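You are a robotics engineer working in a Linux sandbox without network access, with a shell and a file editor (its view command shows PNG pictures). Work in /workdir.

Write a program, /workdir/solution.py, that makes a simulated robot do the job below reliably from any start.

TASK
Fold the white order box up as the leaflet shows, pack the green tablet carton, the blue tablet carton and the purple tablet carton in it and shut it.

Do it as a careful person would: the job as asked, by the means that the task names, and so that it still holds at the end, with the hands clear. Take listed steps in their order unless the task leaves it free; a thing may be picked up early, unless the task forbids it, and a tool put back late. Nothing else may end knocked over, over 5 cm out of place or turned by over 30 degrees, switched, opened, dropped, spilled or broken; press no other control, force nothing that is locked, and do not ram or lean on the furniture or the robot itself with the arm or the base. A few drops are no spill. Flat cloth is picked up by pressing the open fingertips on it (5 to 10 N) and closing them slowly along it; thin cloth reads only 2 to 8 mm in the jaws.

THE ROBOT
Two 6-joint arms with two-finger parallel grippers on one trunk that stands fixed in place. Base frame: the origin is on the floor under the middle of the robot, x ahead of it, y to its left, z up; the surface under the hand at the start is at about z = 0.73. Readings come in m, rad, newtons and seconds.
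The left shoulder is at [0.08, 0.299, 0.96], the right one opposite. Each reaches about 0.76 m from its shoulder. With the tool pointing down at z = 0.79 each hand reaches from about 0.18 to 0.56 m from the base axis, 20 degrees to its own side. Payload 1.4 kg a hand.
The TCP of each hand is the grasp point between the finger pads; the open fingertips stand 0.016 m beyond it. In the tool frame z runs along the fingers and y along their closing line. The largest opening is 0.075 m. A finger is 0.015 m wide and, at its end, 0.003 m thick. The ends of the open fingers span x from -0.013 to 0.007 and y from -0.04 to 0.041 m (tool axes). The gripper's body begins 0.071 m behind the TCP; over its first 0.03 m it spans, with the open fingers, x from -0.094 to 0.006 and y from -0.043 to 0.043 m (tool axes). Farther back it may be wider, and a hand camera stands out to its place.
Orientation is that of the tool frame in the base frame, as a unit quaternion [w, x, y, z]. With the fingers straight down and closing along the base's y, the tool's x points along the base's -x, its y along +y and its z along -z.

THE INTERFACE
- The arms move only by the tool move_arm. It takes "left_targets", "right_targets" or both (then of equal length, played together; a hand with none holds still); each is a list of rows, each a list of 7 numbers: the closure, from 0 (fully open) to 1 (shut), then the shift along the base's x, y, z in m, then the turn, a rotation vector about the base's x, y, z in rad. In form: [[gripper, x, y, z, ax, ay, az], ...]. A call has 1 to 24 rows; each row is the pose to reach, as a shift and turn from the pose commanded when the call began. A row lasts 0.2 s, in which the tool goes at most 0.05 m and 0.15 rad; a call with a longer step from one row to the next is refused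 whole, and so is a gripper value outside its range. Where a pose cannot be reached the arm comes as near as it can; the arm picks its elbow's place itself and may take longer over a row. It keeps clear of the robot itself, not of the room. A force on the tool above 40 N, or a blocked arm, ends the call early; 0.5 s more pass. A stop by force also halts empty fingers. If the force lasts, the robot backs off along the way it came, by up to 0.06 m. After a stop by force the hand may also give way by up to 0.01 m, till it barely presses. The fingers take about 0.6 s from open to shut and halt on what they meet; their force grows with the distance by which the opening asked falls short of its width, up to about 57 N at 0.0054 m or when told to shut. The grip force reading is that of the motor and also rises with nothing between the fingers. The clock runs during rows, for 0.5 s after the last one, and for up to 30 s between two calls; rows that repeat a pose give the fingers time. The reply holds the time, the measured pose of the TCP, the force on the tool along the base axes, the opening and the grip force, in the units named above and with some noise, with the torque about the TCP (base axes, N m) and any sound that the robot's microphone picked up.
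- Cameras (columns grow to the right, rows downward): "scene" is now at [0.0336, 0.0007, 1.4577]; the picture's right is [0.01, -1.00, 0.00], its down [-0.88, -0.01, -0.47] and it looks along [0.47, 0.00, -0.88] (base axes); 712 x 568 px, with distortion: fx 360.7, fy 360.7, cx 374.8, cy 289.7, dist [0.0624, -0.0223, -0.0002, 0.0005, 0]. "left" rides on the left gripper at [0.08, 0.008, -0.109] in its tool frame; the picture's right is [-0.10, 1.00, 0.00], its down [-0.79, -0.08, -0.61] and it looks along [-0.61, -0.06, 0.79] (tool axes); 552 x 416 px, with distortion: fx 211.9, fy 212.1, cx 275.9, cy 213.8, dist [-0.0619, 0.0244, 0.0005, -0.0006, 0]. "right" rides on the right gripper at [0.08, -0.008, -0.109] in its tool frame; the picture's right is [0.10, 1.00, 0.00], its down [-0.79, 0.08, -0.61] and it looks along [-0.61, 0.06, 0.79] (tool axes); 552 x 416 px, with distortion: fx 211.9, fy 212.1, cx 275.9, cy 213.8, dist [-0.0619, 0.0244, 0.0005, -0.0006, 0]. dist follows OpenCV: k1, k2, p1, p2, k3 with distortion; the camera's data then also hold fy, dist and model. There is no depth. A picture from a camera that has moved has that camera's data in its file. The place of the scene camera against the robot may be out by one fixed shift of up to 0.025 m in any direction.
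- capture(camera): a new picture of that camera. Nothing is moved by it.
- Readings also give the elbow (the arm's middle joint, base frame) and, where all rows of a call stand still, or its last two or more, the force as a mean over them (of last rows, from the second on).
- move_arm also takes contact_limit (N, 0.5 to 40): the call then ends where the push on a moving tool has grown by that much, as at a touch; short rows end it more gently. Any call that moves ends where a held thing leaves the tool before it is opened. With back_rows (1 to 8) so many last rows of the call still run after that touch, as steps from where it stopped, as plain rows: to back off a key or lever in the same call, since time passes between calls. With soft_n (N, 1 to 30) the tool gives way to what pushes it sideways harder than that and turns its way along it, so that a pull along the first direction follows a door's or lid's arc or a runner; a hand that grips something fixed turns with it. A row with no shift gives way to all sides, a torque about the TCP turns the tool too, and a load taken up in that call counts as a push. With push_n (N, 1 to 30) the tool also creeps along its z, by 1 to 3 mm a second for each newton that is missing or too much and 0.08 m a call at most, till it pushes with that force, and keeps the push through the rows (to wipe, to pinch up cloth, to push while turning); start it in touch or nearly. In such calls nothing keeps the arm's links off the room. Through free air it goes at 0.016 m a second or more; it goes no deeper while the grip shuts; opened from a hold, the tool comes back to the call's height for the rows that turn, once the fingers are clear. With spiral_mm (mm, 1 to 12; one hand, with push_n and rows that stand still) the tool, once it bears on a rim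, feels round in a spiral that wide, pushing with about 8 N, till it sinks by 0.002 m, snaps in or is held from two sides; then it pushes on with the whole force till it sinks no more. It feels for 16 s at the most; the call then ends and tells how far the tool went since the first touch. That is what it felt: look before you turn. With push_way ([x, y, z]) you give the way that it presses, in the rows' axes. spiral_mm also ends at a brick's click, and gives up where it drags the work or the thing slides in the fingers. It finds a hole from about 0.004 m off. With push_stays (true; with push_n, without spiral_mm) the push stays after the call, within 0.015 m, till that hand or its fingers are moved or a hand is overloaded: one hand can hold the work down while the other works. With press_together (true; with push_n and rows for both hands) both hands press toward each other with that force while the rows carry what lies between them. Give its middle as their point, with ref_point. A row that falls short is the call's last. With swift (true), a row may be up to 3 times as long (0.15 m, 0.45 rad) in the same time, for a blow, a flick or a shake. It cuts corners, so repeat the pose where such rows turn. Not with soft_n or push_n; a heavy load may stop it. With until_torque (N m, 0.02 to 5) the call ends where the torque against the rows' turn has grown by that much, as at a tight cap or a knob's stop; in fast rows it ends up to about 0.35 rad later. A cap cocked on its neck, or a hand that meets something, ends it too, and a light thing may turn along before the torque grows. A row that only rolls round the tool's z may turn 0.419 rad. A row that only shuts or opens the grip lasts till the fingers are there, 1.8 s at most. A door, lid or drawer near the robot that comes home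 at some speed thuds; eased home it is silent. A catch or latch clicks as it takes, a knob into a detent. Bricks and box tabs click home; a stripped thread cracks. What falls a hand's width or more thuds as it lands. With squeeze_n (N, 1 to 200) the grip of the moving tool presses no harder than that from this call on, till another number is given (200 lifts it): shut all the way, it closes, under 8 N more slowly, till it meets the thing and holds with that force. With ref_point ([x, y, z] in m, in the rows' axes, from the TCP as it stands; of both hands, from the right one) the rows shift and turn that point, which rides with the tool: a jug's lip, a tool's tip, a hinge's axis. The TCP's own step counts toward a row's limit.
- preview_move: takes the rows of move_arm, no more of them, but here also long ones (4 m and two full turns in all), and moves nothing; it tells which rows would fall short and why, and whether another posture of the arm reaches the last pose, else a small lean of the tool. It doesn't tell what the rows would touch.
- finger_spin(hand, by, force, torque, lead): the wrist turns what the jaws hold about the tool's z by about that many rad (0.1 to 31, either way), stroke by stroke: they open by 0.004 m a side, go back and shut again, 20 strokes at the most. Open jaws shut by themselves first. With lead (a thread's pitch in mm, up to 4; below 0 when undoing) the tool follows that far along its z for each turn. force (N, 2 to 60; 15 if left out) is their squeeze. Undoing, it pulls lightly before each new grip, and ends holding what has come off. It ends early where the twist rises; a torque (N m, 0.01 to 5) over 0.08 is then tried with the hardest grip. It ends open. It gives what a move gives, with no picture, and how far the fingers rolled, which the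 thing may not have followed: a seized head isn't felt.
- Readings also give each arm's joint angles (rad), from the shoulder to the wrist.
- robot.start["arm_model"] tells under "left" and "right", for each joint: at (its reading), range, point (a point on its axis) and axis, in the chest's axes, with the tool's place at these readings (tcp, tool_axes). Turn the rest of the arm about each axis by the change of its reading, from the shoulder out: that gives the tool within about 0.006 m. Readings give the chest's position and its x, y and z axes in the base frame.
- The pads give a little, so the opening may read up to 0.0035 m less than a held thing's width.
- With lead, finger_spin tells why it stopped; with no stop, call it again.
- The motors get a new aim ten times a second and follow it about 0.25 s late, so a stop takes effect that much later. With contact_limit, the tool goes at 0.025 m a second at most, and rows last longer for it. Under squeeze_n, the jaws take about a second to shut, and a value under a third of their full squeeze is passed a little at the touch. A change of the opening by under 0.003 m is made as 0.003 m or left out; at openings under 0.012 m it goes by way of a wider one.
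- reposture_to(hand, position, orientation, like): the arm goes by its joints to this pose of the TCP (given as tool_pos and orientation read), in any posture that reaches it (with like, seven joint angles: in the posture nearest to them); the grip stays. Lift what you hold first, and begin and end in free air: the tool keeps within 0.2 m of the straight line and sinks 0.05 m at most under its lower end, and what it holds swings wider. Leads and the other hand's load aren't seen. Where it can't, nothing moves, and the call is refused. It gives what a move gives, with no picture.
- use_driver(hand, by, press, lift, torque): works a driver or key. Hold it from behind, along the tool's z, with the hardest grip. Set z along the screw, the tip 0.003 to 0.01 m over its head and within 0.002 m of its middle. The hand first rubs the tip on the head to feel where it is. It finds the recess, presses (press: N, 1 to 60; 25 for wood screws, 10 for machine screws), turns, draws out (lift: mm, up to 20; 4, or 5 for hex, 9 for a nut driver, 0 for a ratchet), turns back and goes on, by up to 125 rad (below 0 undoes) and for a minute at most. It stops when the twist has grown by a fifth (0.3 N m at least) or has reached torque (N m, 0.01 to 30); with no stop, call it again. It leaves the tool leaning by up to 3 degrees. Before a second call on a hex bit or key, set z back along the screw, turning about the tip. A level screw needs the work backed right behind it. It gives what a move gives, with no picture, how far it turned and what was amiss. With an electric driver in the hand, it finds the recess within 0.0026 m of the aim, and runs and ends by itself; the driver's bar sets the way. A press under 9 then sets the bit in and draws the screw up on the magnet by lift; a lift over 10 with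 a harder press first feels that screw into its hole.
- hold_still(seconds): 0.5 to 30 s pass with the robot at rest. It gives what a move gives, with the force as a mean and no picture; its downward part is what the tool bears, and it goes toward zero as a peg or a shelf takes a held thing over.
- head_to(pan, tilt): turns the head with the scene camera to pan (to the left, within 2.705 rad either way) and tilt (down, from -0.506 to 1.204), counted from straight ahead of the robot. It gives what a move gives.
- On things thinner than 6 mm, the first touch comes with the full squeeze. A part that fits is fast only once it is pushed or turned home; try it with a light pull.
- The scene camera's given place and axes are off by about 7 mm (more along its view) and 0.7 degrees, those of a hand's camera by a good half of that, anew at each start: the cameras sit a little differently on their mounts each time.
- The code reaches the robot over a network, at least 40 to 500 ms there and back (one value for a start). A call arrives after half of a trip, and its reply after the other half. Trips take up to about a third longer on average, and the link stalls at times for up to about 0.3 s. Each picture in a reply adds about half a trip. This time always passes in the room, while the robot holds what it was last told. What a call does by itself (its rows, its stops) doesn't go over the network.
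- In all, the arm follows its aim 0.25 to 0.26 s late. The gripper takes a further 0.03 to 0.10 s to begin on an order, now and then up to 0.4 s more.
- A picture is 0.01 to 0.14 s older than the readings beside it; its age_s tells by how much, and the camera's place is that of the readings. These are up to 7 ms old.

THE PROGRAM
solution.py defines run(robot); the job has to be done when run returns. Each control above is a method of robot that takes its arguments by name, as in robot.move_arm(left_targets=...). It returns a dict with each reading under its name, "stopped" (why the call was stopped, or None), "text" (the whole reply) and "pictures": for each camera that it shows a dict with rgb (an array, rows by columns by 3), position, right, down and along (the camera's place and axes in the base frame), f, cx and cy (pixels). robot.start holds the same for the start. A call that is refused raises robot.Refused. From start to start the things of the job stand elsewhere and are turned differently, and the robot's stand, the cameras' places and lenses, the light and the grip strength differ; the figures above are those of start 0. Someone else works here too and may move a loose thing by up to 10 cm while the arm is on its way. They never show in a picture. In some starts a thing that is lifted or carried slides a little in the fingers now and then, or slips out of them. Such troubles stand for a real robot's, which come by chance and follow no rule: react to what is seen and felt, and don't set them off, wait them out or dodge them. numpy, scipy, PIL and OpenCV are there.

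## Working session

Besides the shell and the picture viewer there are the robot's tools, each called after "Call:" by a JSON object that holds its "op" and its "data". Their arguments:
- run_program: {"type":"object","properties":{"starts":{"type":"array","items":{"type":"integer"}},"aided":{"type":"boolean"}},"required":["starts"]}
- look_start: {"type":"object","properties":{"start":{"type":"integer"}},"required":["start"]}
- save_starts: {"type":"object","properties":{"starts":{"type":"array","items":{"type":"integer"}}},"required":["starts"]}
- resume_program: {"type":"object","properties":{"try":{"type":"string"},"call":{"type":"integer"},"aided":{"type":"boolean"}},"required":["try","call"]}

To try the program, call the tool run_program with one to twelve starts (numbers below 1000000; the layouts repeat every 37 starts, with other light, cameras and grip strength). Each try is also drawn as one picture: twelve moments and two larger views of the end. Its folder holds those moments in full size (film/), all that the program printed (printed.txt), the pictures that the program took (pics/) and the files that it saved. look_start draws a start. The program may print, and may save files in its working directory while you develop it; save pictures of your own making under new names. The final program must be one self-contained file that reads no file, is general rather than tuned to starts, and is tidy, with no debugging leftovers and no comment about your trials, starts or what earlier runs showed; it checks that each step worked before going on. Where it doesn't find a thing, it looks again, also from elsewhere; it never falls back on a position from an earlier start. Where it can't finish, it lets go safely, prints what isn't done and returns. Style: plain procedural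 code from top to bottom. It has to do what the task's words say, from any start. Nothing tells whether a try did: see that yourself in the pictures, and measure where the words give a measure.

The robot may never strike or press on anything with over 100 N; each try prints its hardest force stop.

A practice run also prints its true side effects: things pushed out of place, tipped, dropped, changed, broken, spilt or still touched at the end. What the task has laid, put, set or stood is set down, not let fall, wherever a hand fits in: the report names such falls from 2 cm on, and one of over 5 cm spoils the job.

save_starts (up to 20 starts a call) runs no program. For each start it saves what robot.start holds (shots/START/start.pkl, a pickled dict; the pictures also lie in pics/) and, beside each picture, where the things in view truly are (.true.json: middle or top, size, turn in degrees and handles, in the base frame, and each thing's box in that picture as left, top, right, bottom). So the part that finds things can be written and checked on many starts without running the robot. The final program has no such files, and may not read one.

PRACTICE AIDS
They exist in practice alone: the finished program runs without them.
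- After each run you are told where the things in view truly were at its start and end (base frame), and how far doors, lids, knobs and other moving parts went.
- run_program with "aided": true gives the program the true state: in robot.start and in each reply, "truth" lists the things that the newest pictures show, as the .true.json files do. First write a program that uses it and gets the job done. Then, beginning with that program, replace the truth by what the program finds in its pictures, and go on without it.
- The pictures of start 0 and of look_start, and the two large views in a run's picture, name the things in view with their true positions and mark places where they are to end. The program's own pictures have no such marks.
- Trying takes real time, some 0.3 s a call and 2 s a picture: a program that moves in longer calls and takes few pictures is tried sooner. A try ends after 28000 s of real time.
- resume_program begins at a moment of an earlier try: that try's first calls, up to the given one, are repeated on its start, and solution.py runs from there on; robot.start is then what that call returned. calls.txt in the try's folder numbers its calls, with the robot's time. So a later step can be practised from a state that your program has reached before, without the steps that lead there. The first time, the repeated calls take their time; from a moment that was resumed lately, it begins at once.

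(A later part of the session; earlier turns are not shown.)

```bash
cd /workdir && cat c4.py
```

```text
# ---------------------------------------------------------------- getting about

ORIGIN = np.zeros(3)
REST = {hand: np.array([1.25 * s, -0.1, 1.85, 1.3, 0, 0]) for hand, s in zip(HANDS, (1, -1))}
ENOUGH, AMPLE = 0.1, 0.24         # comfort, counted like a joint's distance from its limit in rad


def tool_axes(z, x):
    x = x - z * dot(x, z)[..., None]
    x = x / np.linalg.norm(x, axis=-1, keepdims=True)
    return np.stack([x, np.cross(z, x), z], -1)


def from_plate(centres, radii):
    """How far spheres keep from the plate that the arms stand on."""
    return (np.stack([centres[..., 0] - 0.17, centres[..., 2] - 0.89, abs(centres[..., 1]) - 0.44]) - radii).max(0)


def comfort(hand, p, R, load):
    """The least room that the joints and the arm have along each of many paths (rows of poses)."""
    q = joints_for(hand, p, R)
    least = joint_margin(q).min(-1)
    rows = least > 0.05
    p, R, q, load = p[rows], R[rows], q[rows], np.broadcast_to(load, q.shape)[rows]
    centres, radii = spheres(hand, p, R, 60)
    room = np.minimum(from_plate(centres, radii), look_up(S.room, centres) - radii) - 0.012
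    room = np.minimum(room, 2 * (carton_distance(centres) - radii)).min(-1)
    room = np.minimum(room, (centres[..., 2] - radii - TABLE - 0.01)[..., 6:].min(-1))
    footing = look_up(S.footing, centres[..., :2, :]).min(-1) + (load[..., 2] > -5)
    # Under a hard press, a light push to the side comes out right only across the arm's plane.
    across = abs(load[..., 1] * np.cos(q[..., 0]) - load[..., 0] * np.sin(q[..., 0]))
    feel = np.where((load[..., 2] < -16) & load[..., :2].any(-1), 0.01 + 0.04 * across, 1)
    spare = np.min([5 * room, 5 * footing, feel, joint_margin(q + give(hand, q, load))], 0)
    least[rows] = np.minimum(least[rows], ENOUGH + spare.min(-1))
    return least


def ease(paths, places):
    """The comfort of the hands' paths, laid out round the origin, when moved to each of the places (x, y, turn)."""
    places = np.reshape(places, (-1, 3))
    T = about(UP, places[:, 2])[:, None]
    least = np.full(len(places), 1.0)
    for hand, path in paths.items():
        rows = least > 0.05
        p, R, load = (np.array([getattr(w, part) for w in path]) for part in ('p', 'R', 'load'))
        p = (T[rows] @ p[..., None])[..., 0] + places[rows, None] * [1, 1, 0]
        load = (T[rows, None] @ load.reshape(-1, 2, 3, 1)).reshape(*p.shape[:2], 6)
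        least[rows] = np.minimum(least[rows], comfort(hand, p, T[rows] @ R, load))
    return least


def box_points(box):
    """Points all over the box's panels."""
    corners = panel_corners(box)
    return np.vstack([c.mean(0) + (np.vstack([c, (c + np.roll(c, 1, 0)) / 2]) - c.mean(0)) * share for c in corners for share in (1, 0.5)])


def joint_route(hand, *stops):
    """The TCP's poses on the way through the stops, which are joint angles."""
    q = np.vstack([np.linspace(a, b, 2 + int(abs(b - a).max() / 0.13))[1:] for a, b in zip(stops, stops[1:])])
    return pose_for(hand, np.vstack([stops[0], q]))[:2]


def travel(hand, goal):
    """Bring a free hand to the goal by the lowest route that keeps clear of everything."""
    def lifted(w, height):
        w = raised(w, max(0, height - (w.p + w.R @ TIP)[2]))
        nearer = w.p + np.outer(np.arange(0, 0.3, 0.02), (SHOULDER[hand] - w.p) * [1, 1, 0])
        q = joints_for(hand, nearer, w.R[None])
        return np.clip(q[np.argmax(np.minimum(joint_margin(q), 0.1))], JOINT_LOW + 0.06, JOINT_HIGH - 0.06)

    def room_on(route):
        centres, radii = spheres(hand, *route)
        box = box_points(S.mean[BOX])
        return min((look_up(S.room, centres) - radii).min(), from_plate(centres, radii).min() + 0.02,
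                   gap((centres, radii), spheres(other(hand), *pose(other(hand)))).min(),
                   gap((centres, radii), (box, np.zeros(len(box)))).min(), 0.025)

    if step_count(S.aim[hand], goal, 0.04, 0.3) > 1:
        ends = [(lifted(S.aim[hand], height), lifted(goal, height)) for height in (0.82, 0.86, 0.9, 0.94)]
        routes = [joint_route(hand, a, b) for a, b in ends]
        routes += [joint_route(hand, a, np.r_[a[0], REST[hand][1:]], np.r_[b[0], REST[hand][1:]], b) for a, b in ends[::2]]
        rooms = np.array([room_on(route) for route in routes])
        path = [changed(raised(goal, 0), p=p, R=R) for p, R in zip(*routes[np.argmax(rooms > rooms.max() - 0.004)])]
        if rooms.max() < 0.01: note('tight travel', hand, rooms.round(3))  #dev
        go(hand, changed(path[0], jaws=S.aim[hand].jaws), *path[1:], goal, step=0.04, swing=0.14, free=True, squeeze_n=200)
    else:
        go(hand, goal, free=True, squeeze_n=200)
    if np.linalg.norm(pose(hand)[0] - goal.p) > 0.04:
        raise Halted


def at_rest(hand):
    return abs(read_joints(hand) - REST[hand]).max() < 0.25


def rest(*hands):
    for hand in hands:
        if not at_rest(hand):
            travel(hand, waypoint(*pose_for(hand, REST[hand])[:2], OPEN, at=ORIGIN))


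def let_go(hand):
    """After a halt: set a held carton down, open the jaws and draw the hand back along its fingers."""
    for attempt in range(4):
        try:
            forget_aim(hand)
            if S.aim[hand].jaws == 0 and opening(hand) > 30 and attempt == 0:
                go(hand, raised(S.aim[hand], TABLE + TIP[2] + 0.01 - S.aim[hand].p[2]), step=0.008)
                forget_aim(hand)
            here = changed(S.aim[hand], jaws=min(opening(hand) + 25, OPEN) if opening(hand) > 1.5 else 0)
            go(hand, here, here, changed(here, p=here.p + 0.015 * UP - 0.035 * here.R[:, 2]), squeeze_n=200)
            return
        except Halted:
            pass


def let_go_of_all():
    for hand in sorted(HANDS, key=lambda hand: abs(S.aim[hand].load[2])):
        if not at_rest(hand):
            let_go(hand)
    loosen(0.01, 3)


def side_views():
    """Pictures of the table from the scene camera and then from the hands, one after the other."""
    rest(*HANDS)
    yield picture('scene')
    for hand in HANDS:
        for share in (1, 0.3, -0.4):
            travel(hand, waypoint(*pose_for(hand, REST[hand] * [share, 1, 1, 1, 1, 1])[:2], OPEN, at=ORIGIN))
            yield picture(hand)
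        rest(hand)


def find_box():
    """Look for the box all over the table."""
    for view in side_views():
        expect(slice(0, 3), S.mean[:3], [0.3, 0.3, 180])
        view = look(view, reach=0.32, turns=range(-180, 180, 4))
        if view:
            return view
    raise Stuck("the box can't be seen")


def see_box(hand, unsure=None):
    if not look(picture(hand), unsure):
        find_box()
        raise Moved


def approach(hand, goal, unsure=None):
    """Bring a hand near the box and make sure that the box is still there."""
    before = S.mean[:3].copy()
    travel(hand, goal)
    see_box(hand, unsure)
    if apart(before, S.mean) > 0.03:
        raise Moved


def crease_frame(box, crease, way, facing):
    """A vertical plane across a crease: its origin, the way outward, and the way to the hand's camera."""
    out = about(UP, box[2]) @ np.array([*way, 0])
    return SimpleNamespace(origin=on_box(box, *crease, 0), out=out, along=facing * np.cross(UP, out))


def straddle(frame, r, z, tilt, jaws, finger=0, force=(0, 0), bears=None, squeeze=0):
    """The jaws across a crease, with one fingertip (1 outer, -1 inner) r mm outward and z mm over the table.

    A positive tilt leans the hand inward. The force (outward, up) acts on that fingertip, or at `bears`
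    between the two; the jaws are told to shut by `squeeze` mm more than they can.
    """
    R = tool_axes(sind(tilt) * frame.out - cosd(tilt) * UP, frame.along)
    half = R[:, 1] * np.sign(R[:, 1] @ frame.out) * jaws / 2000
    middle = frame.origin + (r * frame.out + z * UP) / 1000 - finger * half
    lever = (finger if bears is None else bears) * half
    return waypoint(middle + lever, R, jaws - squeeze, force[0] * frame.out + force[1] * UP, TIP + lever @ R)


def fingertip(hand, frame, finger):
    """Where one fingertip is in a crease's plane (mm outward, mm up)."""
    p, R = pose(hand)
    tip = p + R @ TIP + finger * R[:, 1] * np.sign(R[:, 1] @ frame.out) * opening(hand) / 2000 - frame.origin
    return np.array([tip @ frame.out, tip[2]]) * 1000


def grip(hand, w, force):
    """Shut the jaws at the waypoint and tell how far apart they stay."""
    go(hand, changed(w, jaws=0), squeeze_n=force)
    wait(1)
    note('grip', round(opening(hand), 1))  #dev
    return opening(hand)


# ---------------------------------------------------------------- dragging a thing with a fingertip

def leaning_axes(hand, points):
    """The hand's axes for pressing on the points; it leans the more the farther they are."""
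    back = (SHOULDER[hand] - points) * [1, 1, 0]
    far = np.linalg.norm(back, axis=-1, keepdims=True)
    lean = np.interp(far, (0.38, 0.53, 0.66), (0, 30, 50))
    return tool_axes(-sind(lean) * back / far - cosd(lean) * UP, np.cross(UP, back) * np.sign(SHOULDER[hand][1]))


def drag_ease(hand, points, R=None):
    """How well the hand presses on each of the points, or on one point with each of the axes R."""
    R = (leaning_axes(hand, points) if R is None else R)[:, None].repeat(2, 1)
    return comfort(hand, points[..., None, :] + [[0, 0, 0], [0, 0, 0.06]] - R @ TIP, R, np.array([0, 0, -6.0, 0, 0, 0]))


def over_point(hand, point):
    return waypoint(point + 0.07 * UP, leaning_axes(hand, point), OPEN)


def drag(hand, points, axes):
    """Press the shut fingers on the first point and draw what lies under them through the others."""
    first, last = waypoint(points[0], axes[0], 0), waypoint(points[-1], axes[-1], 0)
    come_down(hand, *[raised(first, 0.07)] * 2, raised(first, 0.008))
    ahead = np.gradient(points, axis=0)
    pulls = 3.5 * ahead / (np.linalg.norm(ahead, axis=1, keepdims=True) + 1e-9)
    pulls[-1] = 0
    go(hand, first, waypoint(points[0], first.R, 0, -6 * UP),
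       *[waypoint(point, R, 0, pull - 6 * UP) for point, R, pull in zip(points, axes, pulls)], step=0.01)
    go(hand, last, raised(last, 0.07), raised(last, 0.07, jaws=OPEN))


# ---------------------------------------------------------------- bringing the box to where a job can be done

WALLS = {'right side': ((86.5, 0), (1, 0)), 'left side': ((-86.5, 0), (-1, 0)), 'front wall': ((0, -53), (0, -1))}
BALANCE = (0, 44, 3)       # the point by which the flat blank is dragged


def wall_grip(box, name, facing, z, jaws, r=0):
    return straddle(crease_frame(box, *WALLS[name], facing), r, z, 0, jaws)


def grip_outline(hand, name, facing):
    return {hand: [wall_grip(ORIGIN, name, facing, z, 45) for z in (17, 60)]}


def from_here(places):
    """A planned row of places, made to begin where the box truly is."""
    return places + np.linspace(1, 0, len(places))[:, None] * (S.mean[:3] - places[0])


def slide_box(hand, name, facing, places=None):
    """Take the box by a standing wall, which sets that wall upright, and slide it through the places."""
    lean, z = 20 * cosd(angle(name)), 24 if S.packed else 17
    approach(hand, wall_grip(S.mean[BOX], name, facing, 60, OPEN, lean))
    box = S.mean[:3].copy()
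    places = [box] if places is None else from_here(places)
    come_down(hand, wall_grip(box, name, facing, 60, 45, lean), wall_grip(box, name, facing, z, 45, lean))
    held = 1 < grip(hand, wall_grip(box, name, facing, z, 0), 40) < 14
    if held:
        box = places[-1]
        go(hand, *[wall_grip(place, name, facing, z + 1, 0) for place in places], wall_grip(box, name, facing, z, 0), step=0.015)
    go(hand, *[wall_grip(box, name, facing, z, 45, lean)] * 3, wall_grip(box, name, facing, 60, 45, lean),
       wall_grip(box, name, facing, 60, OPEN, lean), squeeze_n=200)
    expect(slice(0, 3), box, [0.006, 0.006, 3])
    if held and 'front' not in S.done:
        expect(FOLD[name], 82, 2)
        S.done.add('upright ' + name)
    see_box(hand)


def drag_box(hand, places):
    approach(hand, over_point(hand, on_box(places[0], *BALANCE)))
    points = np.array([on_box(place, *BALANCE) for place in from_here(places)])
    drag(hand, points, leaning_axes(hand, points))
    expect(slice(0, 3), places[-1], [0.015, 0.015, 8])
    see_box(hand)


def spread_out(points, places):
    """Points given for the box at the origin, with the box at each of the places."""
    return points @ about(UP, -places[:, 2]) + places[:, None] * [1, 1, 0]


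def from_edge(places):
    """How much farther from the table's edge the box would lie at each place than it has to."""
    spine = spread_out(np.array([on_box(ORIGIN, 0, y, 0) for y in (0, 70, 150)]), places)
    return (look_up(S.footing, spine) - [0.035, 0.035, -0.035]).min(1)


def lying_ease(places):
    """How well the box would lie at each place: on the table and clear of other things."""
    points = box_points(np.r_[ORIGIN, S.mean[3:17]])
    points = spread_out(points[np.unique((points[:, :2] / 0.02).round(), axis=0, return_index=True)[1]], places)
    room = np.minimum(np.minimum(look_up(S.room, points), carton_distance(points)) - 0.01, points[..., 0] - 0.12).min(1)
    return ENOUGH + 5 * np.minimum(room, from_edge(places))


def way(job, action, arguments, paths, turn=None):
    """One way of doing a job: what to call, the hands' paths round the box, and about how the box has to be turned."""
    return SimpleNamespace(job=job, action=action, arguments=arguments, paths=paths, turn=turn, tries=0)


def way_ease(way, places):
    value = np.zeros(len(places))
    rows = abs(wrap(places[:, 2] - way.turn)) < 35 if way.turn is not None else value == 0
    value[rows] = ease(way.paths, places[rows])
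    return value


def lack(value):
    return np.where(value > ENOUGH, np.maximum(AMPLE - value, 0) / (AMPLE - ENOUGH), np.inf)


def first_leg(ways):
    """The first leg of the cheapest trip to a place where one of the ways is open.

    Gives how to hold the box and the places to lead it through, or None if it had best stay.
    """
    axes = [at + 0.02 * np.arange(min(int((low - at) / 0.02), 0) - 1, max(int((high - at) / 0.02), 0) + 2)
            for at, low, high in zip(S.mean, (0.24, -0.3), (0.6, 0.3))]
    grid = np.stack(np.meshgrid(*axes, S.mean[2] + np.arange(0, 360, 15), indexing='ij'), -1)
    places, number = grid.reshape(-1, 3), np.arange(grid.size // 3).reshape(grid.shape[:3])
    start = abs(places - S.mean[:3]).sum(1).argmin()
    lying = lying_ease(places)
    lying += np.maximum(ENOUGH + 0.05 - lying[start], 0) * (np.linalg.norm((places - S.mean[:3])[:, :2], axis=1) < 0.09)
    allowed = np.intersect1d(np.flatnonzero(lying > ENOUGH), number[1:-1, 1:-1])

    holds = [(hand, name, facing) for hand in HANDS for name in WALLS if angle(name) > 50 and (name in S.done or 'front' in S.done)
             for facing in (1, -1) if name == 'front wall' or angle('back wall') < 40] + [(hand, None, None) for hand in HANDS if not S.packed]
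    edges = []
    for layer, (hand, name, facing) in enumerate(holds, 1):
        cost = np.full(len(places), np.inf)
        value = (ease(grip_outline(hand, name, facing), places[allowed]) if name else
                 drag_ease(hand, spread_out(on_box(ORIGIN, *BALANCE)[None], places[allowed])[:, 0]))
        cost[allowed] = (0.4 if name else 1) * (1 + 2 * lack(value + 0.02) + 2 * lack(lying[allowed]))
        held, offset = np.flatnonzero(cost < np.inf), layer * len(places)
        edges += [(held, held + offset, cost[held] + (14 if name else 30)), (held + offset, held, cost[held])]
        for step in np.argwhere(np.ones((3, 3, 3))) - 1:
            if step.any() and (name or not step[2]):
                beside = np.roll(number, step, (0, 1, 2)).ravel()[held]
                edges.append((held + offset, beside + offset, cost[beside] * np.linalg.norm(step)))
    source, target, cost = map(np.concatenate, zip(*edges))
    size = (len(holds) + 1) * len(places)
    graph = sparse.csr_matrix((cost[cost < np.inf], (source[cost < np.inf], target[cost < np.inf])), (size, size))
    cost, previous = dijkstra(graph, indices=start, return_predecessors=True)

    ends = np.flatnonzero(cost[:len(places)] < np.inf)
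    lacks = {}
    for way in ways:
        lacks[way.job] = np.minimum(lacks.get(way.job, np.inf), lack(way_ease(way, places[ends])) + 0.3 * way.tries)
    lacks = np.array(list(lacks.values()))
    total = cost[ends] + 40 * lacks.min(0) + 8 * lack(lying[ends]) + np.minimum(40 * lacks, 22).sum(0) - np.minimum(40 * lacks.min(0), 22)
    total += 3000 * np.maximum(-from_edge(places[ends]), 0)
    if total.min() == np.inf:
        raise Stuck('there is no room for the ' + ways[0].job)
    route = [ends[total.argmin()]]
    while route[0] != start:
        route.insert(0, previous[route[0]])
    note('plan', ways[0].job, round(total.min()), places[route[-1]].round(2), 'legs', sum(n < len(places) for n in route) - 1)  #dev
    if len(route) > 1:
        leg = places[np.array(route[1:[node < len(places) for node in route].index(True, 1)]) % len(places)]
        leg[:, 2] = np.unwrap(leg[:, 2], period=360)
        for _ in range(2):
            leg[1:-1] = (leg[:-2] + 2 * leg[1:-1] + leg[2:]) / 4
        return holds[route[1] // len(places) - 1], leg


def bring(ways):
    """Give the best of the ways if the box lies well for it; else move the box one leg on and raise Moved."""
    place = S.mean[None, :3]
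    values = np.array([way_ease(way, place)[0] for way in ways])
    lacks = lack(values) + [0.3 * way.tries for way in ways]
    leg = first_leg(ways) if lacks.min() > 0.35 or from_edge(place) < 0 else None
    if not leg:
        best = ways[np.argmin(lacks - 0.1 * values)]
        note('way', best.arguments, way_ease(best, place).round(2))  #dev
        return best
    (hand, name, facing), places = leg
    note('leg', hand, name and name + '.', facing, places[-1].round(2))  #dev
    rest(other(hand))
    if name:
        slide_box(hand, name, facing, places)
    else:
        drag_box(hand, places)
    raise Moved


def keep_trying(step, tries, complaint):
    """Repeat a step until it tells that its job is done."""
    for _ in range(tries):
        try:
            if step():
                return
        except Moved:
            pass
        except Halted:
            let_go_of_all()
    raise Stuck(complaint)


def work_through(ways, what):
    """Do each of the jobs that the ways stand for, until it is seen to be done."""
    def step():
        if not jobs <= S.done:
            way = bring([way for way in ways if way.job not in S.done])
            way.tries += 1
            rest(*[hand for hand in HANDS if hand not in way.paths])
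            if way.action(*way.arguments):
                S.done.add(way.job)
        return jobs <= S.done

    jobs = {way.job for way in ways}
    keep_trying(step, 10 + 6 * len(jobs), f"the {what} didn't stay folded")
```

```bash
cd /workdir && sed -n 1,300p c5.py
```

```text
# ---------------------------------------------------------------- folding a flap with one hand

# Card springs back, so each fold is taken further than it is to stay, and some are held there.
# crease, way outward, width (mm), the angle to fold it to, seconds to hold it, the least angle that it has to keep
FLAPS = {
    'right side': ((86.5, 0), (1, 0), 40.7, 150, 8, 72),
    'left side': ((-86.5, 0), (-1, 0), 40.7, 150, 8, 72),
    'wall top': ((0, -101), (0, -1), 41.2, 105, 0, 42),
    'right lid wing': ((82, 159), (1, 0), 33, 180, 0, 89),
    'left lid wing': ((-82, 159), (-1, 0), 33, 180, 0, 89),
    'lid flap': ((0, 200.6), (0, 1), 32.7, 111, 0, 54),
}
PRESS = 17.0


def flap_frame(box, name, facing):
    (x, y), way = FLAPS[name][:2]
    return crease_frame(box, (x + 18 * facing * (name == 'wall top'), y), way, facing)


def over_flap(box, name, facing):
    return straddle(flap_frame(box, name, facing), 10, 62, 0, OPEN)


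def flap_outline(hand, name, facing):
    frame = flap_frame(ORIGIN, name, facing)
    return {hand: [over_flap(ORIGIN, name, facing)] + [straddle(frame, -33, 3, tilt, jaws, -1, (-4, -PRESS))
                                                       for tilt, jaws in ((0, OPEN), (40, 55), (40, 20))]}


def flap_ways(*names):
    return [way(name, fold_flap, (hand, name, facing), flap_outline(hand, name, facing))
            for name in names for hand in HANDS for facing in (1, -1)]


def pinch_flap(hand, name, facing):
    """One stroke: the inner finger holds the card down while the outer one takes the flap's edge up.

    Tells whether the flap came high enough to be folded right over.
    """
    width, final, seconds = FLAPS[name][2:5]
    frame = flap_frame(S.mean[BOX], name, facing)
    start = max(angle(name), 0)
    flat, hold = width * sind(start) < 8, seconds and start > 48
    inner = -min(69 - width * cosd(start), width + 9, 36 if name == 'wall top' else 99)
    level = -2.5 if flat else 0
    come_down(hand, straddle(frame, inner, 11, level, OPEN, -1))
    settle(hand)
    go(hand, straddle(frame, inner, 3, level, OPEN, -1),
       straddle(frame, inner, 3, level, OPEN, -1, (0, -PRESS), 0.1 if flat else -1), step=0.005)
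    inner, height = fingertip(hand, frame, -1)
    level = np.degrees(np.arcsin(pose(hand)[1][:, 2] @ frame.out)) - 0.3
    depth, force, path = max(width * sind(start) - 3, 1), (-4.5, -PRESS), []
    top = np.clip(np.degrees(np.arcsin(np.clip((width * sind(55) - depth) / -inner, 0, 1))), 40 if hold else 28, 40)
    for share in np.clip(np.arange(-2, 14) / 10, 0, 1):
        tilt, reach = level + share * (top - level), -inner - 4 * share * flat
        lead = np.degrees(np.arcsin(min(1, (depth + reach * sind(tilt)) / width)))
        flush = reach * cosd(tilt) + 1.5
        span = flush + width * cosd(lead)
        path.append(straddle(frame, -reach, height, tilt, span, -1, force, -0.5 if flat and not share else -1, min(16, span - flush)))
    go(hand, *path, swing=0.14, squeeze_n=16)
    note('stroke', round(start), round(inner), round(height), name, 'lead', round(lead), round(opening(hand) - span))  #dev
    ready = lead > 50 and not flat
    if ready:
        over = min(final, 158)
        last = (1.5 + 1.5 * cosd(over) - inner * sind(over)) / sind(over - top)
        for jaws, squeeze in ((max(flush, last), 16), (last, 28)):
            go(hand, *[straddle(frame, inner, height, top, w, -1, force)
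                       for w in np.linspace(opening(hand), jaws, 2 + int(abs(opening(hand) - jaws) / 4))[1:]], squeeze_n=squeeze)
        note('closed', name, round(opening(hand)), round(jaws))  #dev
        if final > over:
            last = max(last, 18)
            go(hand, *[straddle(frame, inner, height, np.degrees(np.arcsin(3 / last)), last, -1, (0, -PRESS), 0.2)] * 2)
            wait(2)
            note('flattened', name)  #dev
            go(hand, straddle(frame, inner, height, top, last, -1, (0, -PRESS)))
        if hold:
            wait(seconds)
            note('held', name, round(opening(hand)), round(S.reply[hand + '_grasp_force']))  #dev
    inner = fingertip(hand, frame, -1)[0]
    go(hand, *[straddle(frame, inner, height, top, w, -1, (0, -PRESS)) for w in np.linspace(opening(hand), OPEN, 5)[1:]],
       straddle(frame, inner, height, 10, OPEN, -1, (0, -PRESS)), squeeze_n=200)
    inner = fingertip(hand, frame, -1)[0]
    go(hand, straddle(frame, inner, height, 10, OPEN, -1), straddle(frame, inner, 25, 10, OPEN, -1))
    return ready and (hold or not seconds)


def fold_flap(hand, name, facing):
    approach(hand, over_flap(S.mean[BOX], name, facing), {name: (0, 105)} if name in S.tried else None)
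    S.tried.add(name)
    for stroke in range(6):
        try:
            over = pinch_flap(hand, name, facing)
        except Halted:
            over = False
            let_go(hand)
            loosen(0.012, 5)
        loosen(0.006, 2)
        go(hand, over_flap(S.mean[BOX], name, facing), free=True)
        see_box(hand, {name: (0, 105 if over else min(angle(name) + 75, 105))})
        if over and angle(name) > FLAPS[name][5]:
            return True
        place = S.mean[None, :3]
        if stroke and angle(name) < 8 or ease(flap_outline(hand, name, facing), place) < ENOUGH or from_edge(place) < -0.005:
            break
    return False


# ---------------------------------------------------------------- the ears

def ear_name(end, which):
    return ('right ' if which > 0 else 'left ') + ('back' if end > 0 else 'front') + ' ear'


def ear_pose(box, end, which, fold, z=3, press=0, wide=0, shift=0):
    """One fingertip is the pivot on the flat card while the other is behind the ear (end: 1 back, which: 1 right)."""
    pivot = np.array([which * 35, end * 83])
    behind = 1.5 + 4 * (fold > 60) + wide
    push = np.array([which * (86.5 - 34 * sind(fold) + behind * cosd(fold)), end * (53.3 + 34 * cosd(fold) + behind * sind(fold))])
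    span = np.linalg.norm(push - pivot)
    way = about(UP, which * end * np.degrees(np.arcsin(6 / span)))[:2, :2] @ (push - pivot) / span
    frame = crease_frame(box, pivot, way, -which * end)
    return straddle(frame, shift, z, 5 if fold < 20 else 3, min(np.sqrt(span ** 2 - 36), OPEN), -1, (0, -press))


def ear_ways():
    return [way(ear_name(end, which), fold_ear, (hand, end, which),
                {hand: [ear_pose(ORIGIN, end, which, 0, 55, wide=25)] + [ear_pose(ORIGIN, end, which, fold, 3, 14) for fold in (0, 90, 160)]})
            for end in (1, -1) for which in (1, -1) for hand in HANDS]


def fold_ear(hand, end, which):
    name = ear_name(end, which)
    side = PANELS[name][0]
    approach(hand, ear_pose(S.mean[BOX], end, which, 0, 55, wide=25), {name: (0, 105)} if name in S.tried else None)
    S.tried.add(name)
    S.done.discard('upright ' + side)
    box = S.mean[:3].copy()
    shift = np.clip(38 * cosd(angle(side)) - 34 * sind(angle(name) - 10) - 3, 0, 25)
    come_down(hand, ear_pose(box, end, which, 0, 55, wide=25), *[ear_pose(box, end, which, 0, z, wide=25, shift=shift) for z in (55, 14)])
    go(hand, ear_pose(box, end, which, 0, 11, wide=25), step=0.007, free=True)
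    settle(hand, 0.003)
    go(hand, ear_pose(box, end, which, 0, wide=25), ear_pose(box, end, which, 0, 3, 14, wide=25), step=0.005)
    for fold in (0, 30, 60, 90, 120, 140, 160):
        go(hand, ear_pose(box, end, which, fold - 15, 3, 14), ear_pose(box, end, which, fold, 3, 14), step=0.005, swing=0.06)
    note('swept', name, side)  #dev
    go(hand, *[ear_pose(box, end, which, fold, 3, 14) for fold in (140, 120, 100, 80)], ear_pose(box, end, which, 70),
       ear_pose(box, end, which, 70, 55), ear_pose(box, end, which, 0, 55, wide=25))
    loosen(0.003, 1.5)
    expect(FOLD[side], 68, 6)
    see_box(hand, {name: (0, 105)})
    return angle(name) > 68


def upright_ways():
    """Sweeping the ears leaves the sides leaning outward; a grip on each sets it upright again."""
    return [way('upright ' + name, slide_box, (hand, name, facing), grip_outline(hand, name, facing))
            for name in ('right side', 'left side') for hand in HANDS for facing in (1, -1)]


# ---------------------------------------------------------------- the front, with one hand holding the floor down

FRONT = [FOLD['front wall'], FOLD['wall top'], FOLD['inner wall']]


def hold_path(box, side):
    """The way of the holding hand from the back onto the floor; its camera is at that side (1 right)."""
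    frame = crease_frame(box, (15 * side, 0), (0, 1), -side)
    return [straddle(frame, r, z, -35, 0, force=(0, -push)) for r, z, push in ((45, 60, 0), (27, 14, 0), (25, 4, 0), (25, 4, PRESS))]


def hold_down(hand, path_at):
    """Set the shut fingers down along the path that path_at gives for the box, and leave them pressing."""
    rest(other(hand))
    approach(hand, changed(path_at(S.mean[BOX])[0], jaws=OPEN))
    path = path_at(S.mean[BOX])
    go(hand, path[0], path[0], path[1], free=True)
    go(hand, *path[2:], step=0.005)
    loosen(0.002, 0.7)
    return path


def front_frame(box, side):
    return crease_frame(box, (12 * side, -56.5), (0, -1), side)


def raise_pose(box, side, fold, jaws, back=20, pull=0):
    """The jaws round the standing hem, `back` mm from its foot, with the front wall folded by so much."""
    tilt = -20 + 0.55 * fold
    return straddle(front_frame(box, side), 41 * cosd(fold) - back * sind(tilt), 1.5 + 41 * sind(fold) + back * cosd(tilt),
                    tilt, jaws, force=(-pull * sind(fold), pull * cosd(fold)))


# The outer fingertip pushes the front wall nearly upright (further, and it would push the ears in). The inner
# one then rolls the hem (wall top and inner wall) over the ears, and the jaws pinch it down.
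# outer fingertip (r, z), tilt, jaws, where the force bears, the force (outward, up)
RISE = ((82, 50, -60, OPEN, 0, 0, 0), (80, 17, -60, 50, 0, 0, 0), (45, 16, -60, 50, -1, -2, 0), (26, 17, -60, 50, 0, -3, 0),
        (14, 20, -60, 50, 1, -4, 1), (8, 22, -60, 50, 1, -5, 0), (3.5, 22, -60, 50, 1, -5.5, 0))
ROLL = ((3.5, 22, -49, 46, 0, -4, -2), (3.5, 22, -37, 43, -1, -2.5, -5), (3.5, 18, -33, 40, -1, -2, -9), (3.5, 12, -32, 37, -1, -2, -13))
PINCH = ((3, 13, -32, 30, -1, -2, -12), (3, 14, -30, 23, -1, -2, -7), (3, 17, -20, 17, -1, -2, -3))
LOWER = ((3, 18, 0, 22, 0, -1, -2), (3, 13, 0, 25, 0, -1, -4))
SHUT = ((3, 13, 0, 10, 0, -1, -2), (3, 4, 0, 10, 0, -1, -14))


def tuck_path(box, side, steps, squeeze=0):
    return [straddle(front_frame(box, side), r, z, tilt, jaws, 1, force, bears, squeeze) for r, z, tilt, jaws, bears, *force in steps]


def follow(hand, path, tries=1):
    """Go through the waypoints one by one, each time adding what the soft arm lacked before.

    Each is gone to up to `tries` times while the hand is off it. Gives how far off the last one it stays.
    """
    offset = np.zeros(3)
    for i, w in enumerate(path):
        for _ in range(tries):
            go(hand, changed(w, p=w.p + offset), step=0.012)
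            short = w.p - pose(hand)[0]
            offset = np.clip(offset + 0.45 * short, -0.012, 0.012)
            if np.linalg.norm(short) < 0.0025:
                break
            S.last_q[hand] = read_joints(hand)
        note(i, (short @ about(UP, S.mean[2]) * 1000).round()[1:], (lid_truth() if i in (0, 4) else '') if S.packed else front_truth())  #dev
    return np.linalg.norm(short)


def raise_front(hand, side):
    """Crease the front wall by lifting it by its hem."""
    approach(hand, raise_pose(S.mean[BOX], side, 0, OPEN, 70))
    box = S.mean[:3].copy()
    go(hand, raise_pose(box, side, 0, 45, 70), raise_pose(box, side, 0, 45), free=True)
    fold = 30 * (1 < grip(hand, raise_pose(box, side, 0, 0), 40) < 8)
    if fold:
        follow(hand, [raise_pose(box, side, up, 0, pull=4.5) for up in (20, 45, 65)])
    go(hand, raise_pose(box, side, fold, 0), *[raise_pose(box, side, fold, 45)] * 3, raise_pose(box, side, fold, OPEN, 70), squeeze_n=200)
    expect(FOLD['front wall'], fold, 5)


def seat_tabs(hand, box, side):
    """Squeeze the double wall shut, then ease the grip while pushing down, so that the pads drag the tabs home."""
    shut, push = tuck_path(box, side, SHUT, 10)
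    go(hand, *tuck_path(box, side, LOWER), step=0.005, squeeze_n=200)
    go(hand, *[shut] * 3)
    wait(1)
    thickness = opening(hand)
    note('squeezed', round(thickness, 1), round(fingertip(hand, front_frame(box, side), 1)[1]), front_truth())  #dev
    if 6 < thickness < 11:
        for force in (30, 22, 16, 12, 8):
            if S.clicks < 2:
                go(hand, *[push] * 4, squeeze_n=force)
        note('eased', S.clicks, front_truth())  #dev
        go(hand, changed(raised(push, 0), p=pose(hand)[0]))
    return 6 < thickness < 21


def tuck_front(hand, side):
    """Roll the hem over the ears and work the double wall until its two tabs click into their slots."""
    approach(hand, tuck_path(S.mean[BOX], side, RISE)[0], {'front wall': (0, 90)})
    box = S.mean[:3].copy()
    rise, roll = tuck_path(box, side, RISE), tuck_path(box, side, ROLL)
    expect(FRONT, (52, 56, 35), (5, 5, 20))
    go(hand, rise[0], changed(rise[0], jaws=50), rise[1], free=True)
    if follow(hand, rise[1:] + roll, 3) < 0.012:
        go(hand, *tuck_path(box, side, PINCH, 8), step=0.005, squeeze_n=35)
        note('pinched', round(opening(hand)), front_truth())  #dev
        for _ in range(4):
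            if not seat_tabs(hand, box, side) or S.clicks > 1:
                break
    last = raised(S.aim[hand], 0, jaws=max(S.aim[hand].jaws, 40))
    go(hand, last, last, raised(last, 0.05), raised(last, 0.05, jaws=OPEN), squeeze_n=200)


def front_ways():
    return [way('front', fold_front, (holder, side),
                {holder: hold_path(ORIGIN, side)[::3],
                 other(holder): [raise_pose(ORIGIN, side, fold, 45, 70) for fold in (0, 65)] + tuck_path(ORIGIN, side, (RISE + ROLL + LOWER + SHUT)[::2])}, 90 + 90 * side)
            for holder, side in (('right', 1), ('left', -1))]


def fold_front(holder, side):
    worker = other(holder)
    path = hold_down(holder, lambda box: hold_path(box, side))
    try:
        for _ in range(4):
            if S.clicks < 2:
                (raise_front if angle('front wall') < 20 else tuck_front)(worker, side)
    finally:
        if S.clicks > 1:
            S.done.add('front')
            expect(FRONT, (89, 81, 98), 2)
            expect([FOLD[name] for name in ('right side', 'left side', 'right front ear', 'left front ear')], 89, 1)
    go(holder, *path[2::-1], raised(path[0], 0.04))
    loosen(0.003, 1)
    see_box(worker)


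# ---------------------------------------------------------------- the lid, with one hand holding the box down

LID = [FOLD['back wall'], FOLD['lid']]
# The lid's fold and the flap's bend, the push and the pinch, and where the two fingertips are on lid and flap:
```

```bash
cd /workdir && sed -n 301,530p c5.py
```

```text
# bending the flap in while its edge is high over the front wall, the same with its edge on that wall, and going in.
BEND_HIGH = ((146, 60, 2, 0.5, 55, 24), (147, 75, 2, 2, 55, 25), (148, 88, 2, 3, 55, 25), (150, 99, 2.5, 3.5, 55, 24), (153, 108, 3, 4, 56, 23))
BEND_LOW = ((156, 50, 1, 0, 58, 22), (157, 66, 1, 1, 58, 27), (157, 82, 1, 3, 58, 27), (157, 98, 1.5, 4, 58, 26), (157, 112, 2, 5, 56, 24))
ENTER = ((158, 110, 4, 4.5, 56, 22), (163, 110, 5, 4.5, 56, 19), (168, 106, 6, 4, 56, 16))


def lid_fold():
    return S.mean[LID].sum()


def weigh_path(box, side):
    """The way of the holding hand over the front wall onto the middle carton."""
    frame = crease_frame(box, (10 * side, -10), (0, -1), side)
    return [straddle(frame, back * sind(40), 20 + back * cosd(40) + up, -40, 0, force=(0, -push))
            for back, up, push in ((70, 12, 0), (2, 8, 0), (0, 0, 0), (0, 0, 13))]


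def stop_path(box, side, further=0):
    """The way of the holding hand onto the top of the front wall."""
    frame = crease_frame(box, (22 * side, further - 52), (0, -1), side)
    return [straddle(frame, r, z, -55, 0, force=(0, -push)) for r, z, push in ((30, 75, 0), (1, 60, 0), (0, 46, 0), (0, 46, 16))]


def wing_pose(box, side, fold, jaws, above=0, pull=0):
    """The jaws round a standing wing (1 right), with the back wall folded by so much."""
    frame = crease_frame(box, (side * 81, 56.5 + 104 * cosd(fold) - 21 * sind(fold)), (side, 0), side)
    w = straddle(frame, 0, 104 * sind(fold) + 21 * cosd(fold) - 10 + above, 0, jaws)
    return waypoint(w.p, w.R, jaws, pull * (cosd(fold) * UP - sind(fold) * frame.along), ORIGIN)


def on_lid(fold, far, off=0):
    """The point `far` mm along the lid's outside and `off` mm from it, in the plane across the back wall's foot.

    `fold` is the angle of lid and back wall together; the wall goes first.
    """
    wall, off = min(fold - np.clip(angle('lid'), 0, 56), 90), off + 1.5
    return np.array([41 * cosd(wall) + far * cosd(fold) + off * sind(fold), 1.5 + 41 * sind(wall) + far * sind(fold) - off * cosd(fold)])


def on_flap(fold, bend, far):
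    return on_lid(fold, 103, -1.5) + [far * cosd(fold + bend) + 1.5 * sind(fold + bend), far * sind(fold + bend) - 1.5 * cosd(fold + bend)]


def lid_frame(box, side):
    return crease_frame(box, (0, 56.5), (0, 1), -side)


def against(fold, push):
    return -push * sind(fold), push * cosd(fold)


def scoop_pose(box, side, fold, push=0, off=0, far=72):
    """The open jaws round the lid's ridge, the outer fingertip behind the lid."""
    return straddle(lid_frame(box, side), *on_lid(fold, far, off), np.interp(fold, (45, 90, 120), (-58, -45, -42)), 70, 1,
                    against(fold + np.interp(fold, (60, 100), (0, 25)), push))


def ridge_pose(box, side, fold, bend, push, pinch, far, deep):
    """One fingertip pushes behind the lid's ridge, `far` mm along it, and the other `deep` mm down the flap."""
    rear = on_lid(fold, far)
    line = rear - on_flap(fold, bend, deep)
    rear[0] += np.interp(bend + fold, (210, 235), (0, 3.6))       # the back wall gives way a little
    return straddle(lid_frame(box, side), *rear, np.degrees(np.arctan2(line[1], line[0])), np.linalg.norm(line), 1,
                    np.add(against(fold, push), against(fold + bend, pinch)), 0)


def press_pose(box, side, fold, push, off=0, far=50, tilt=-18, jaws=OPEN):
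    return straddle(lid_frame(box, side), *on_lid(fold, far, off), tilt, jaws, 1, against(fold, push))


def has_sprung():
    return S.sprung[1] > 20


def lid_outline(holder, side):
    holding, working = stop_path(ORIGIN, side)[::3], [ridge_pose(ORIGIN, side, *step) for step in BEND_HIGH[::3] + ENTER[1:]]
    if has_sprung():
        working += [press_pose(ORIGIN, side, lid_fold(), 4, 10, 10, -45, 0)]
    else:
        holding += weigh_path(ORIGIN, side)[::3]
        working += [wing_pose(ORIGIN, side, fold, 30, 30) for fold in (0, 40, 72)]
        working += [scoop_pose(ORIGIN, side, *step) for step in ((33, 0, 12, 130), (33,), (100, 3))]
    return {holder: holding, other(holder): working + [press_pose(ORIGIN, side, 180, 14)]}


def lid_ways():
    return [way('lid', None, (holder, side), lid_outline(holder, side), 90 + 90 * side) for holder, side in (('left', 1), ('right', -1))]


def lift_lid(hand, side):
    """Crease the back wall by lifting the lid by one wing, so that a finger fits under it."""
    approach(hand, wing_pose(S.mean[BOX], side, 0, OPEN, 50))
    box = S.mean[:3].copy()
    go(hand, wing_pose(box, side, 0, 30, 50), wing_pose(box, side, 0, 30), free=True)
    fold = 40 * (1 < grip(hand, wing_pose(box, side, 0, 0), 20) < 8)
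    if fold:
        go(hand, *[wing_pose(box, side, up, 0, pull=2.5) for up in range(12, 73, 12)])
        wait(6)
        go(hand, wing_pose(box, side, 55, 0), wing_pose(box, side, fold, 0))
    go(hand, *[wing_pose(box, side, fold, 30)] * 3, wing_pose(box, side, fold, 30, 50), wing_pose(box, side, fold, OPEN, 50), squeeze_n=200)
    see_box(hand, {'back wall': (0, 70)})


def hold_front_wall(hand, box, side):
    """Set the holding fingertips on the front wall; where they slip off it, try a little more to the other side."""
    further = 0
    for _ in range(3):
        path = stop_path(box, side, further)
        go(hand, path[1], free=True)
        settle(hand)
        go(hand, *path[2:], step=0.005)
        outside, height = fingertip(hand, front_frame(box, side), 0) + [4, 0]
        note('stop', round(outside), round(height))  #dev
        if height > 30:
            return path
        further += 5 * np.sign(outside)
        slipped = changed(path[2], p=pose(hand)[0])
        go(hand, slipped, raised(slipped, 0.065 - height / 1000))
    raise Halted


def swing_lid(holder, side):
    """Swing the lid over from where it lies, and bring the holding hand to the front wall."""
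    worker = other(holder)
    weigh = hold_down(holder, lambda box: weigh_path(box, side))
    S.tried.add('lid')
    for _ in range(2):
        if lid_fold() < 22:
            lift_lid(worker, side)
    box, fold = S.mean[:3].copy(), lid_fold()
    if fold < 22:
        raise Halted
    S.sprung = (45, 15)
    travel(worker, scoop_pose(box, side, fold, 0, 12, 130))
    go(worker, scoop_pose(box, side, fold, 0, 10), free=True)
    go(worker, *[scoop_pose(box, side, up, 2) for up in range(50, 101, 10) if up > fold])
    follow(worker, [scoop_pose(box, side, 112, 3), scoop_pose(box, side, 120, 3), ridge_pose(box, side, 122, 58, 2.5, 1, 70, 14)], 3)
    note('over', lid_truth())  #dev

    # With the ridge between the worker's fingers the box stays put while the holder moves on.
    go(holder, weigh[2])
    go(holder, raised(weigh[0], -0.007), stop_path(box, side)[0], free=True)
    stop = hold_front_wall(holder, box, side)
    go(worker, ridge_pose(box, side, 135, 58, 2.5, 0.5, 66, 16))
    return stop


def swing_lid_again(holder, side):
    """A lid that has sprung open folds too soon and sets its wings on the ears, so it is pushed close to its hinge."""
    worker = other(holder)
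    rest(worker)
    approach(holder, changed(stop_path(S.mean[BOX], side)[0], jaws=OPEN))
    S.tried.add('lid')
    box, fold = S.mean[:3].copy(), min(lid_fold(), 140)
    go(holder, *[stop_path(box, side)[0]] * 2, free=True)
    stop = hold_front_wall(holder, box, side)
    travel(worker, press_pose(box, side, fold, 0, 45, 60, -45, 0))
    go(worker, press_pose(box, side, fold, 0, 12, 10, -45, 0), free=True)
    go(worker, *[press_pose(box, side, up, 4, 0, 10, -45, 0) for up in np.linspace(fold, 148, 5)], step=0.008)
    note('hinge', lid_truth())  #dev
    go(worker, press_pose(box, side, 148, 3, 0, 20, -42, 70), press_pose(box, side, 148, 2, 0, 55, -35, 70), step=0.008)
    return stop


def steer_flap(hand, box, side):
    """Bend the flap in while the lid comes down; tells whether it went down inside the front wall."""
    for steps in (BEND_HIGH, BEND_LOW, BEND_HIGH):
        short = follow(hand, [ridge_pose(box, side, *step) for step in steps + ENTER], 3)
        note('steered', round(short * 1000), (fingertip(hand, lid_frame(box, side), -1) + [56.5, 0]).round(), lid_truth())  #dev
        if short < 0.007:
            go(hand, ridge_pose(box, side, 171, 90, 9, 0, 50, 8), press_pose(box, side, 177, 9))
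            note('down', round(fingertip(hand, lid_frame(box, side), 1)[1]))  #dev
            if fingertip(hand, lid_frame(box, side), 1)[1] < 47.5:
                return True
    return False


def tuck_lid(holder, side):
    """Swing the lid over, steer its flap into the box and press it home."""
    worker = other(holder)
    stop = (swing_lid_again if has_sprung() else swing_lid)(holder, side)
    box = S.mean[:3].copy()
    S.sprung = np.maximum(S.sprung, (52, 40))
    if steer_flap(worker, box, side):
        S.sprung = (55, 56)
        go(holder, stop[2], stop[0])
        go(worker, press_pose(box, side, 180, 14))
        wait(8)
        note('pressed', lid_truth())  #dev
        go(worker, press_pose(box, side, 180, 0), press_pose(box, side, 180, 0, 70))
    else:
        expect(LID, S.sprung, 8)
        go(worker, ridge_pose(box, side, 135, 62, 2, 0, 70, 16), scoop_pose(box, side, 115, 2),
           *[scoop_pose(box, side, lid_fold(), 0, 15, far) for far in (72, 130)])
        go(holder, stop[2], stop[0])


def cartons_show(view):
    """Whether the blue or the purple band shows where the box is."""
    points = ground_grid(S.mean, 0.18, 0.003) + (CARD + CARTON_TOP) * UP
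    colour = sample(np.log(view.rgb), project(view, points))
    colour -= colour.mean(-1, keepdims=True)
    colour -= np.median(colour[45:76, 45:76], (0, 1))
    free = visible(view, points) & (look_up(S.room, points) > 0.02) & (look_up(S.footing, points) > 0)
    hues = np.array([BANDS[name] - np.mean(BANDS[name]) for name in ('blue', 'purple')])
    like = np.linalg.norm(colour[..., None, :] - hues, axis=-1) < 0.5 * np.linalg.norm(hues, axis=1)
    S.quality = ndimage.binary_opening(like.any(-1) & free, np.ones((2, 2))).sum()  #dev
    return ndimage.binary_opening(like.any(-1) & free, np.ones((2, 2))).sum() > 20


def shut_box():
    """Tuck the lid in, take the hands off and tell whether it stays shut: if it springs open, the cartons show."""
    if 'lid' not in S.tried:
        tuck_lid(*bring(lid_ways()).arguments)
    expect(LID, S.sprung, 10)
    loosen(0.01, 3)
    rest(*HANDS)
    view = picture('scene')
    is_open = cartons_show(view)
    note('bands', S.quality)  #dev
    expect(LID + [FOLD['lid flap']], (*S.sprung, 56) if is_open else (87, 95, 83), 10 if is_open else 3)
    view = look(view, {'back wall': (0, 70)} if is_open else None) or find_box()
    if is_open:
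        S.tried.discard('lid')
    return not is_open and not cartons_show(view)
```

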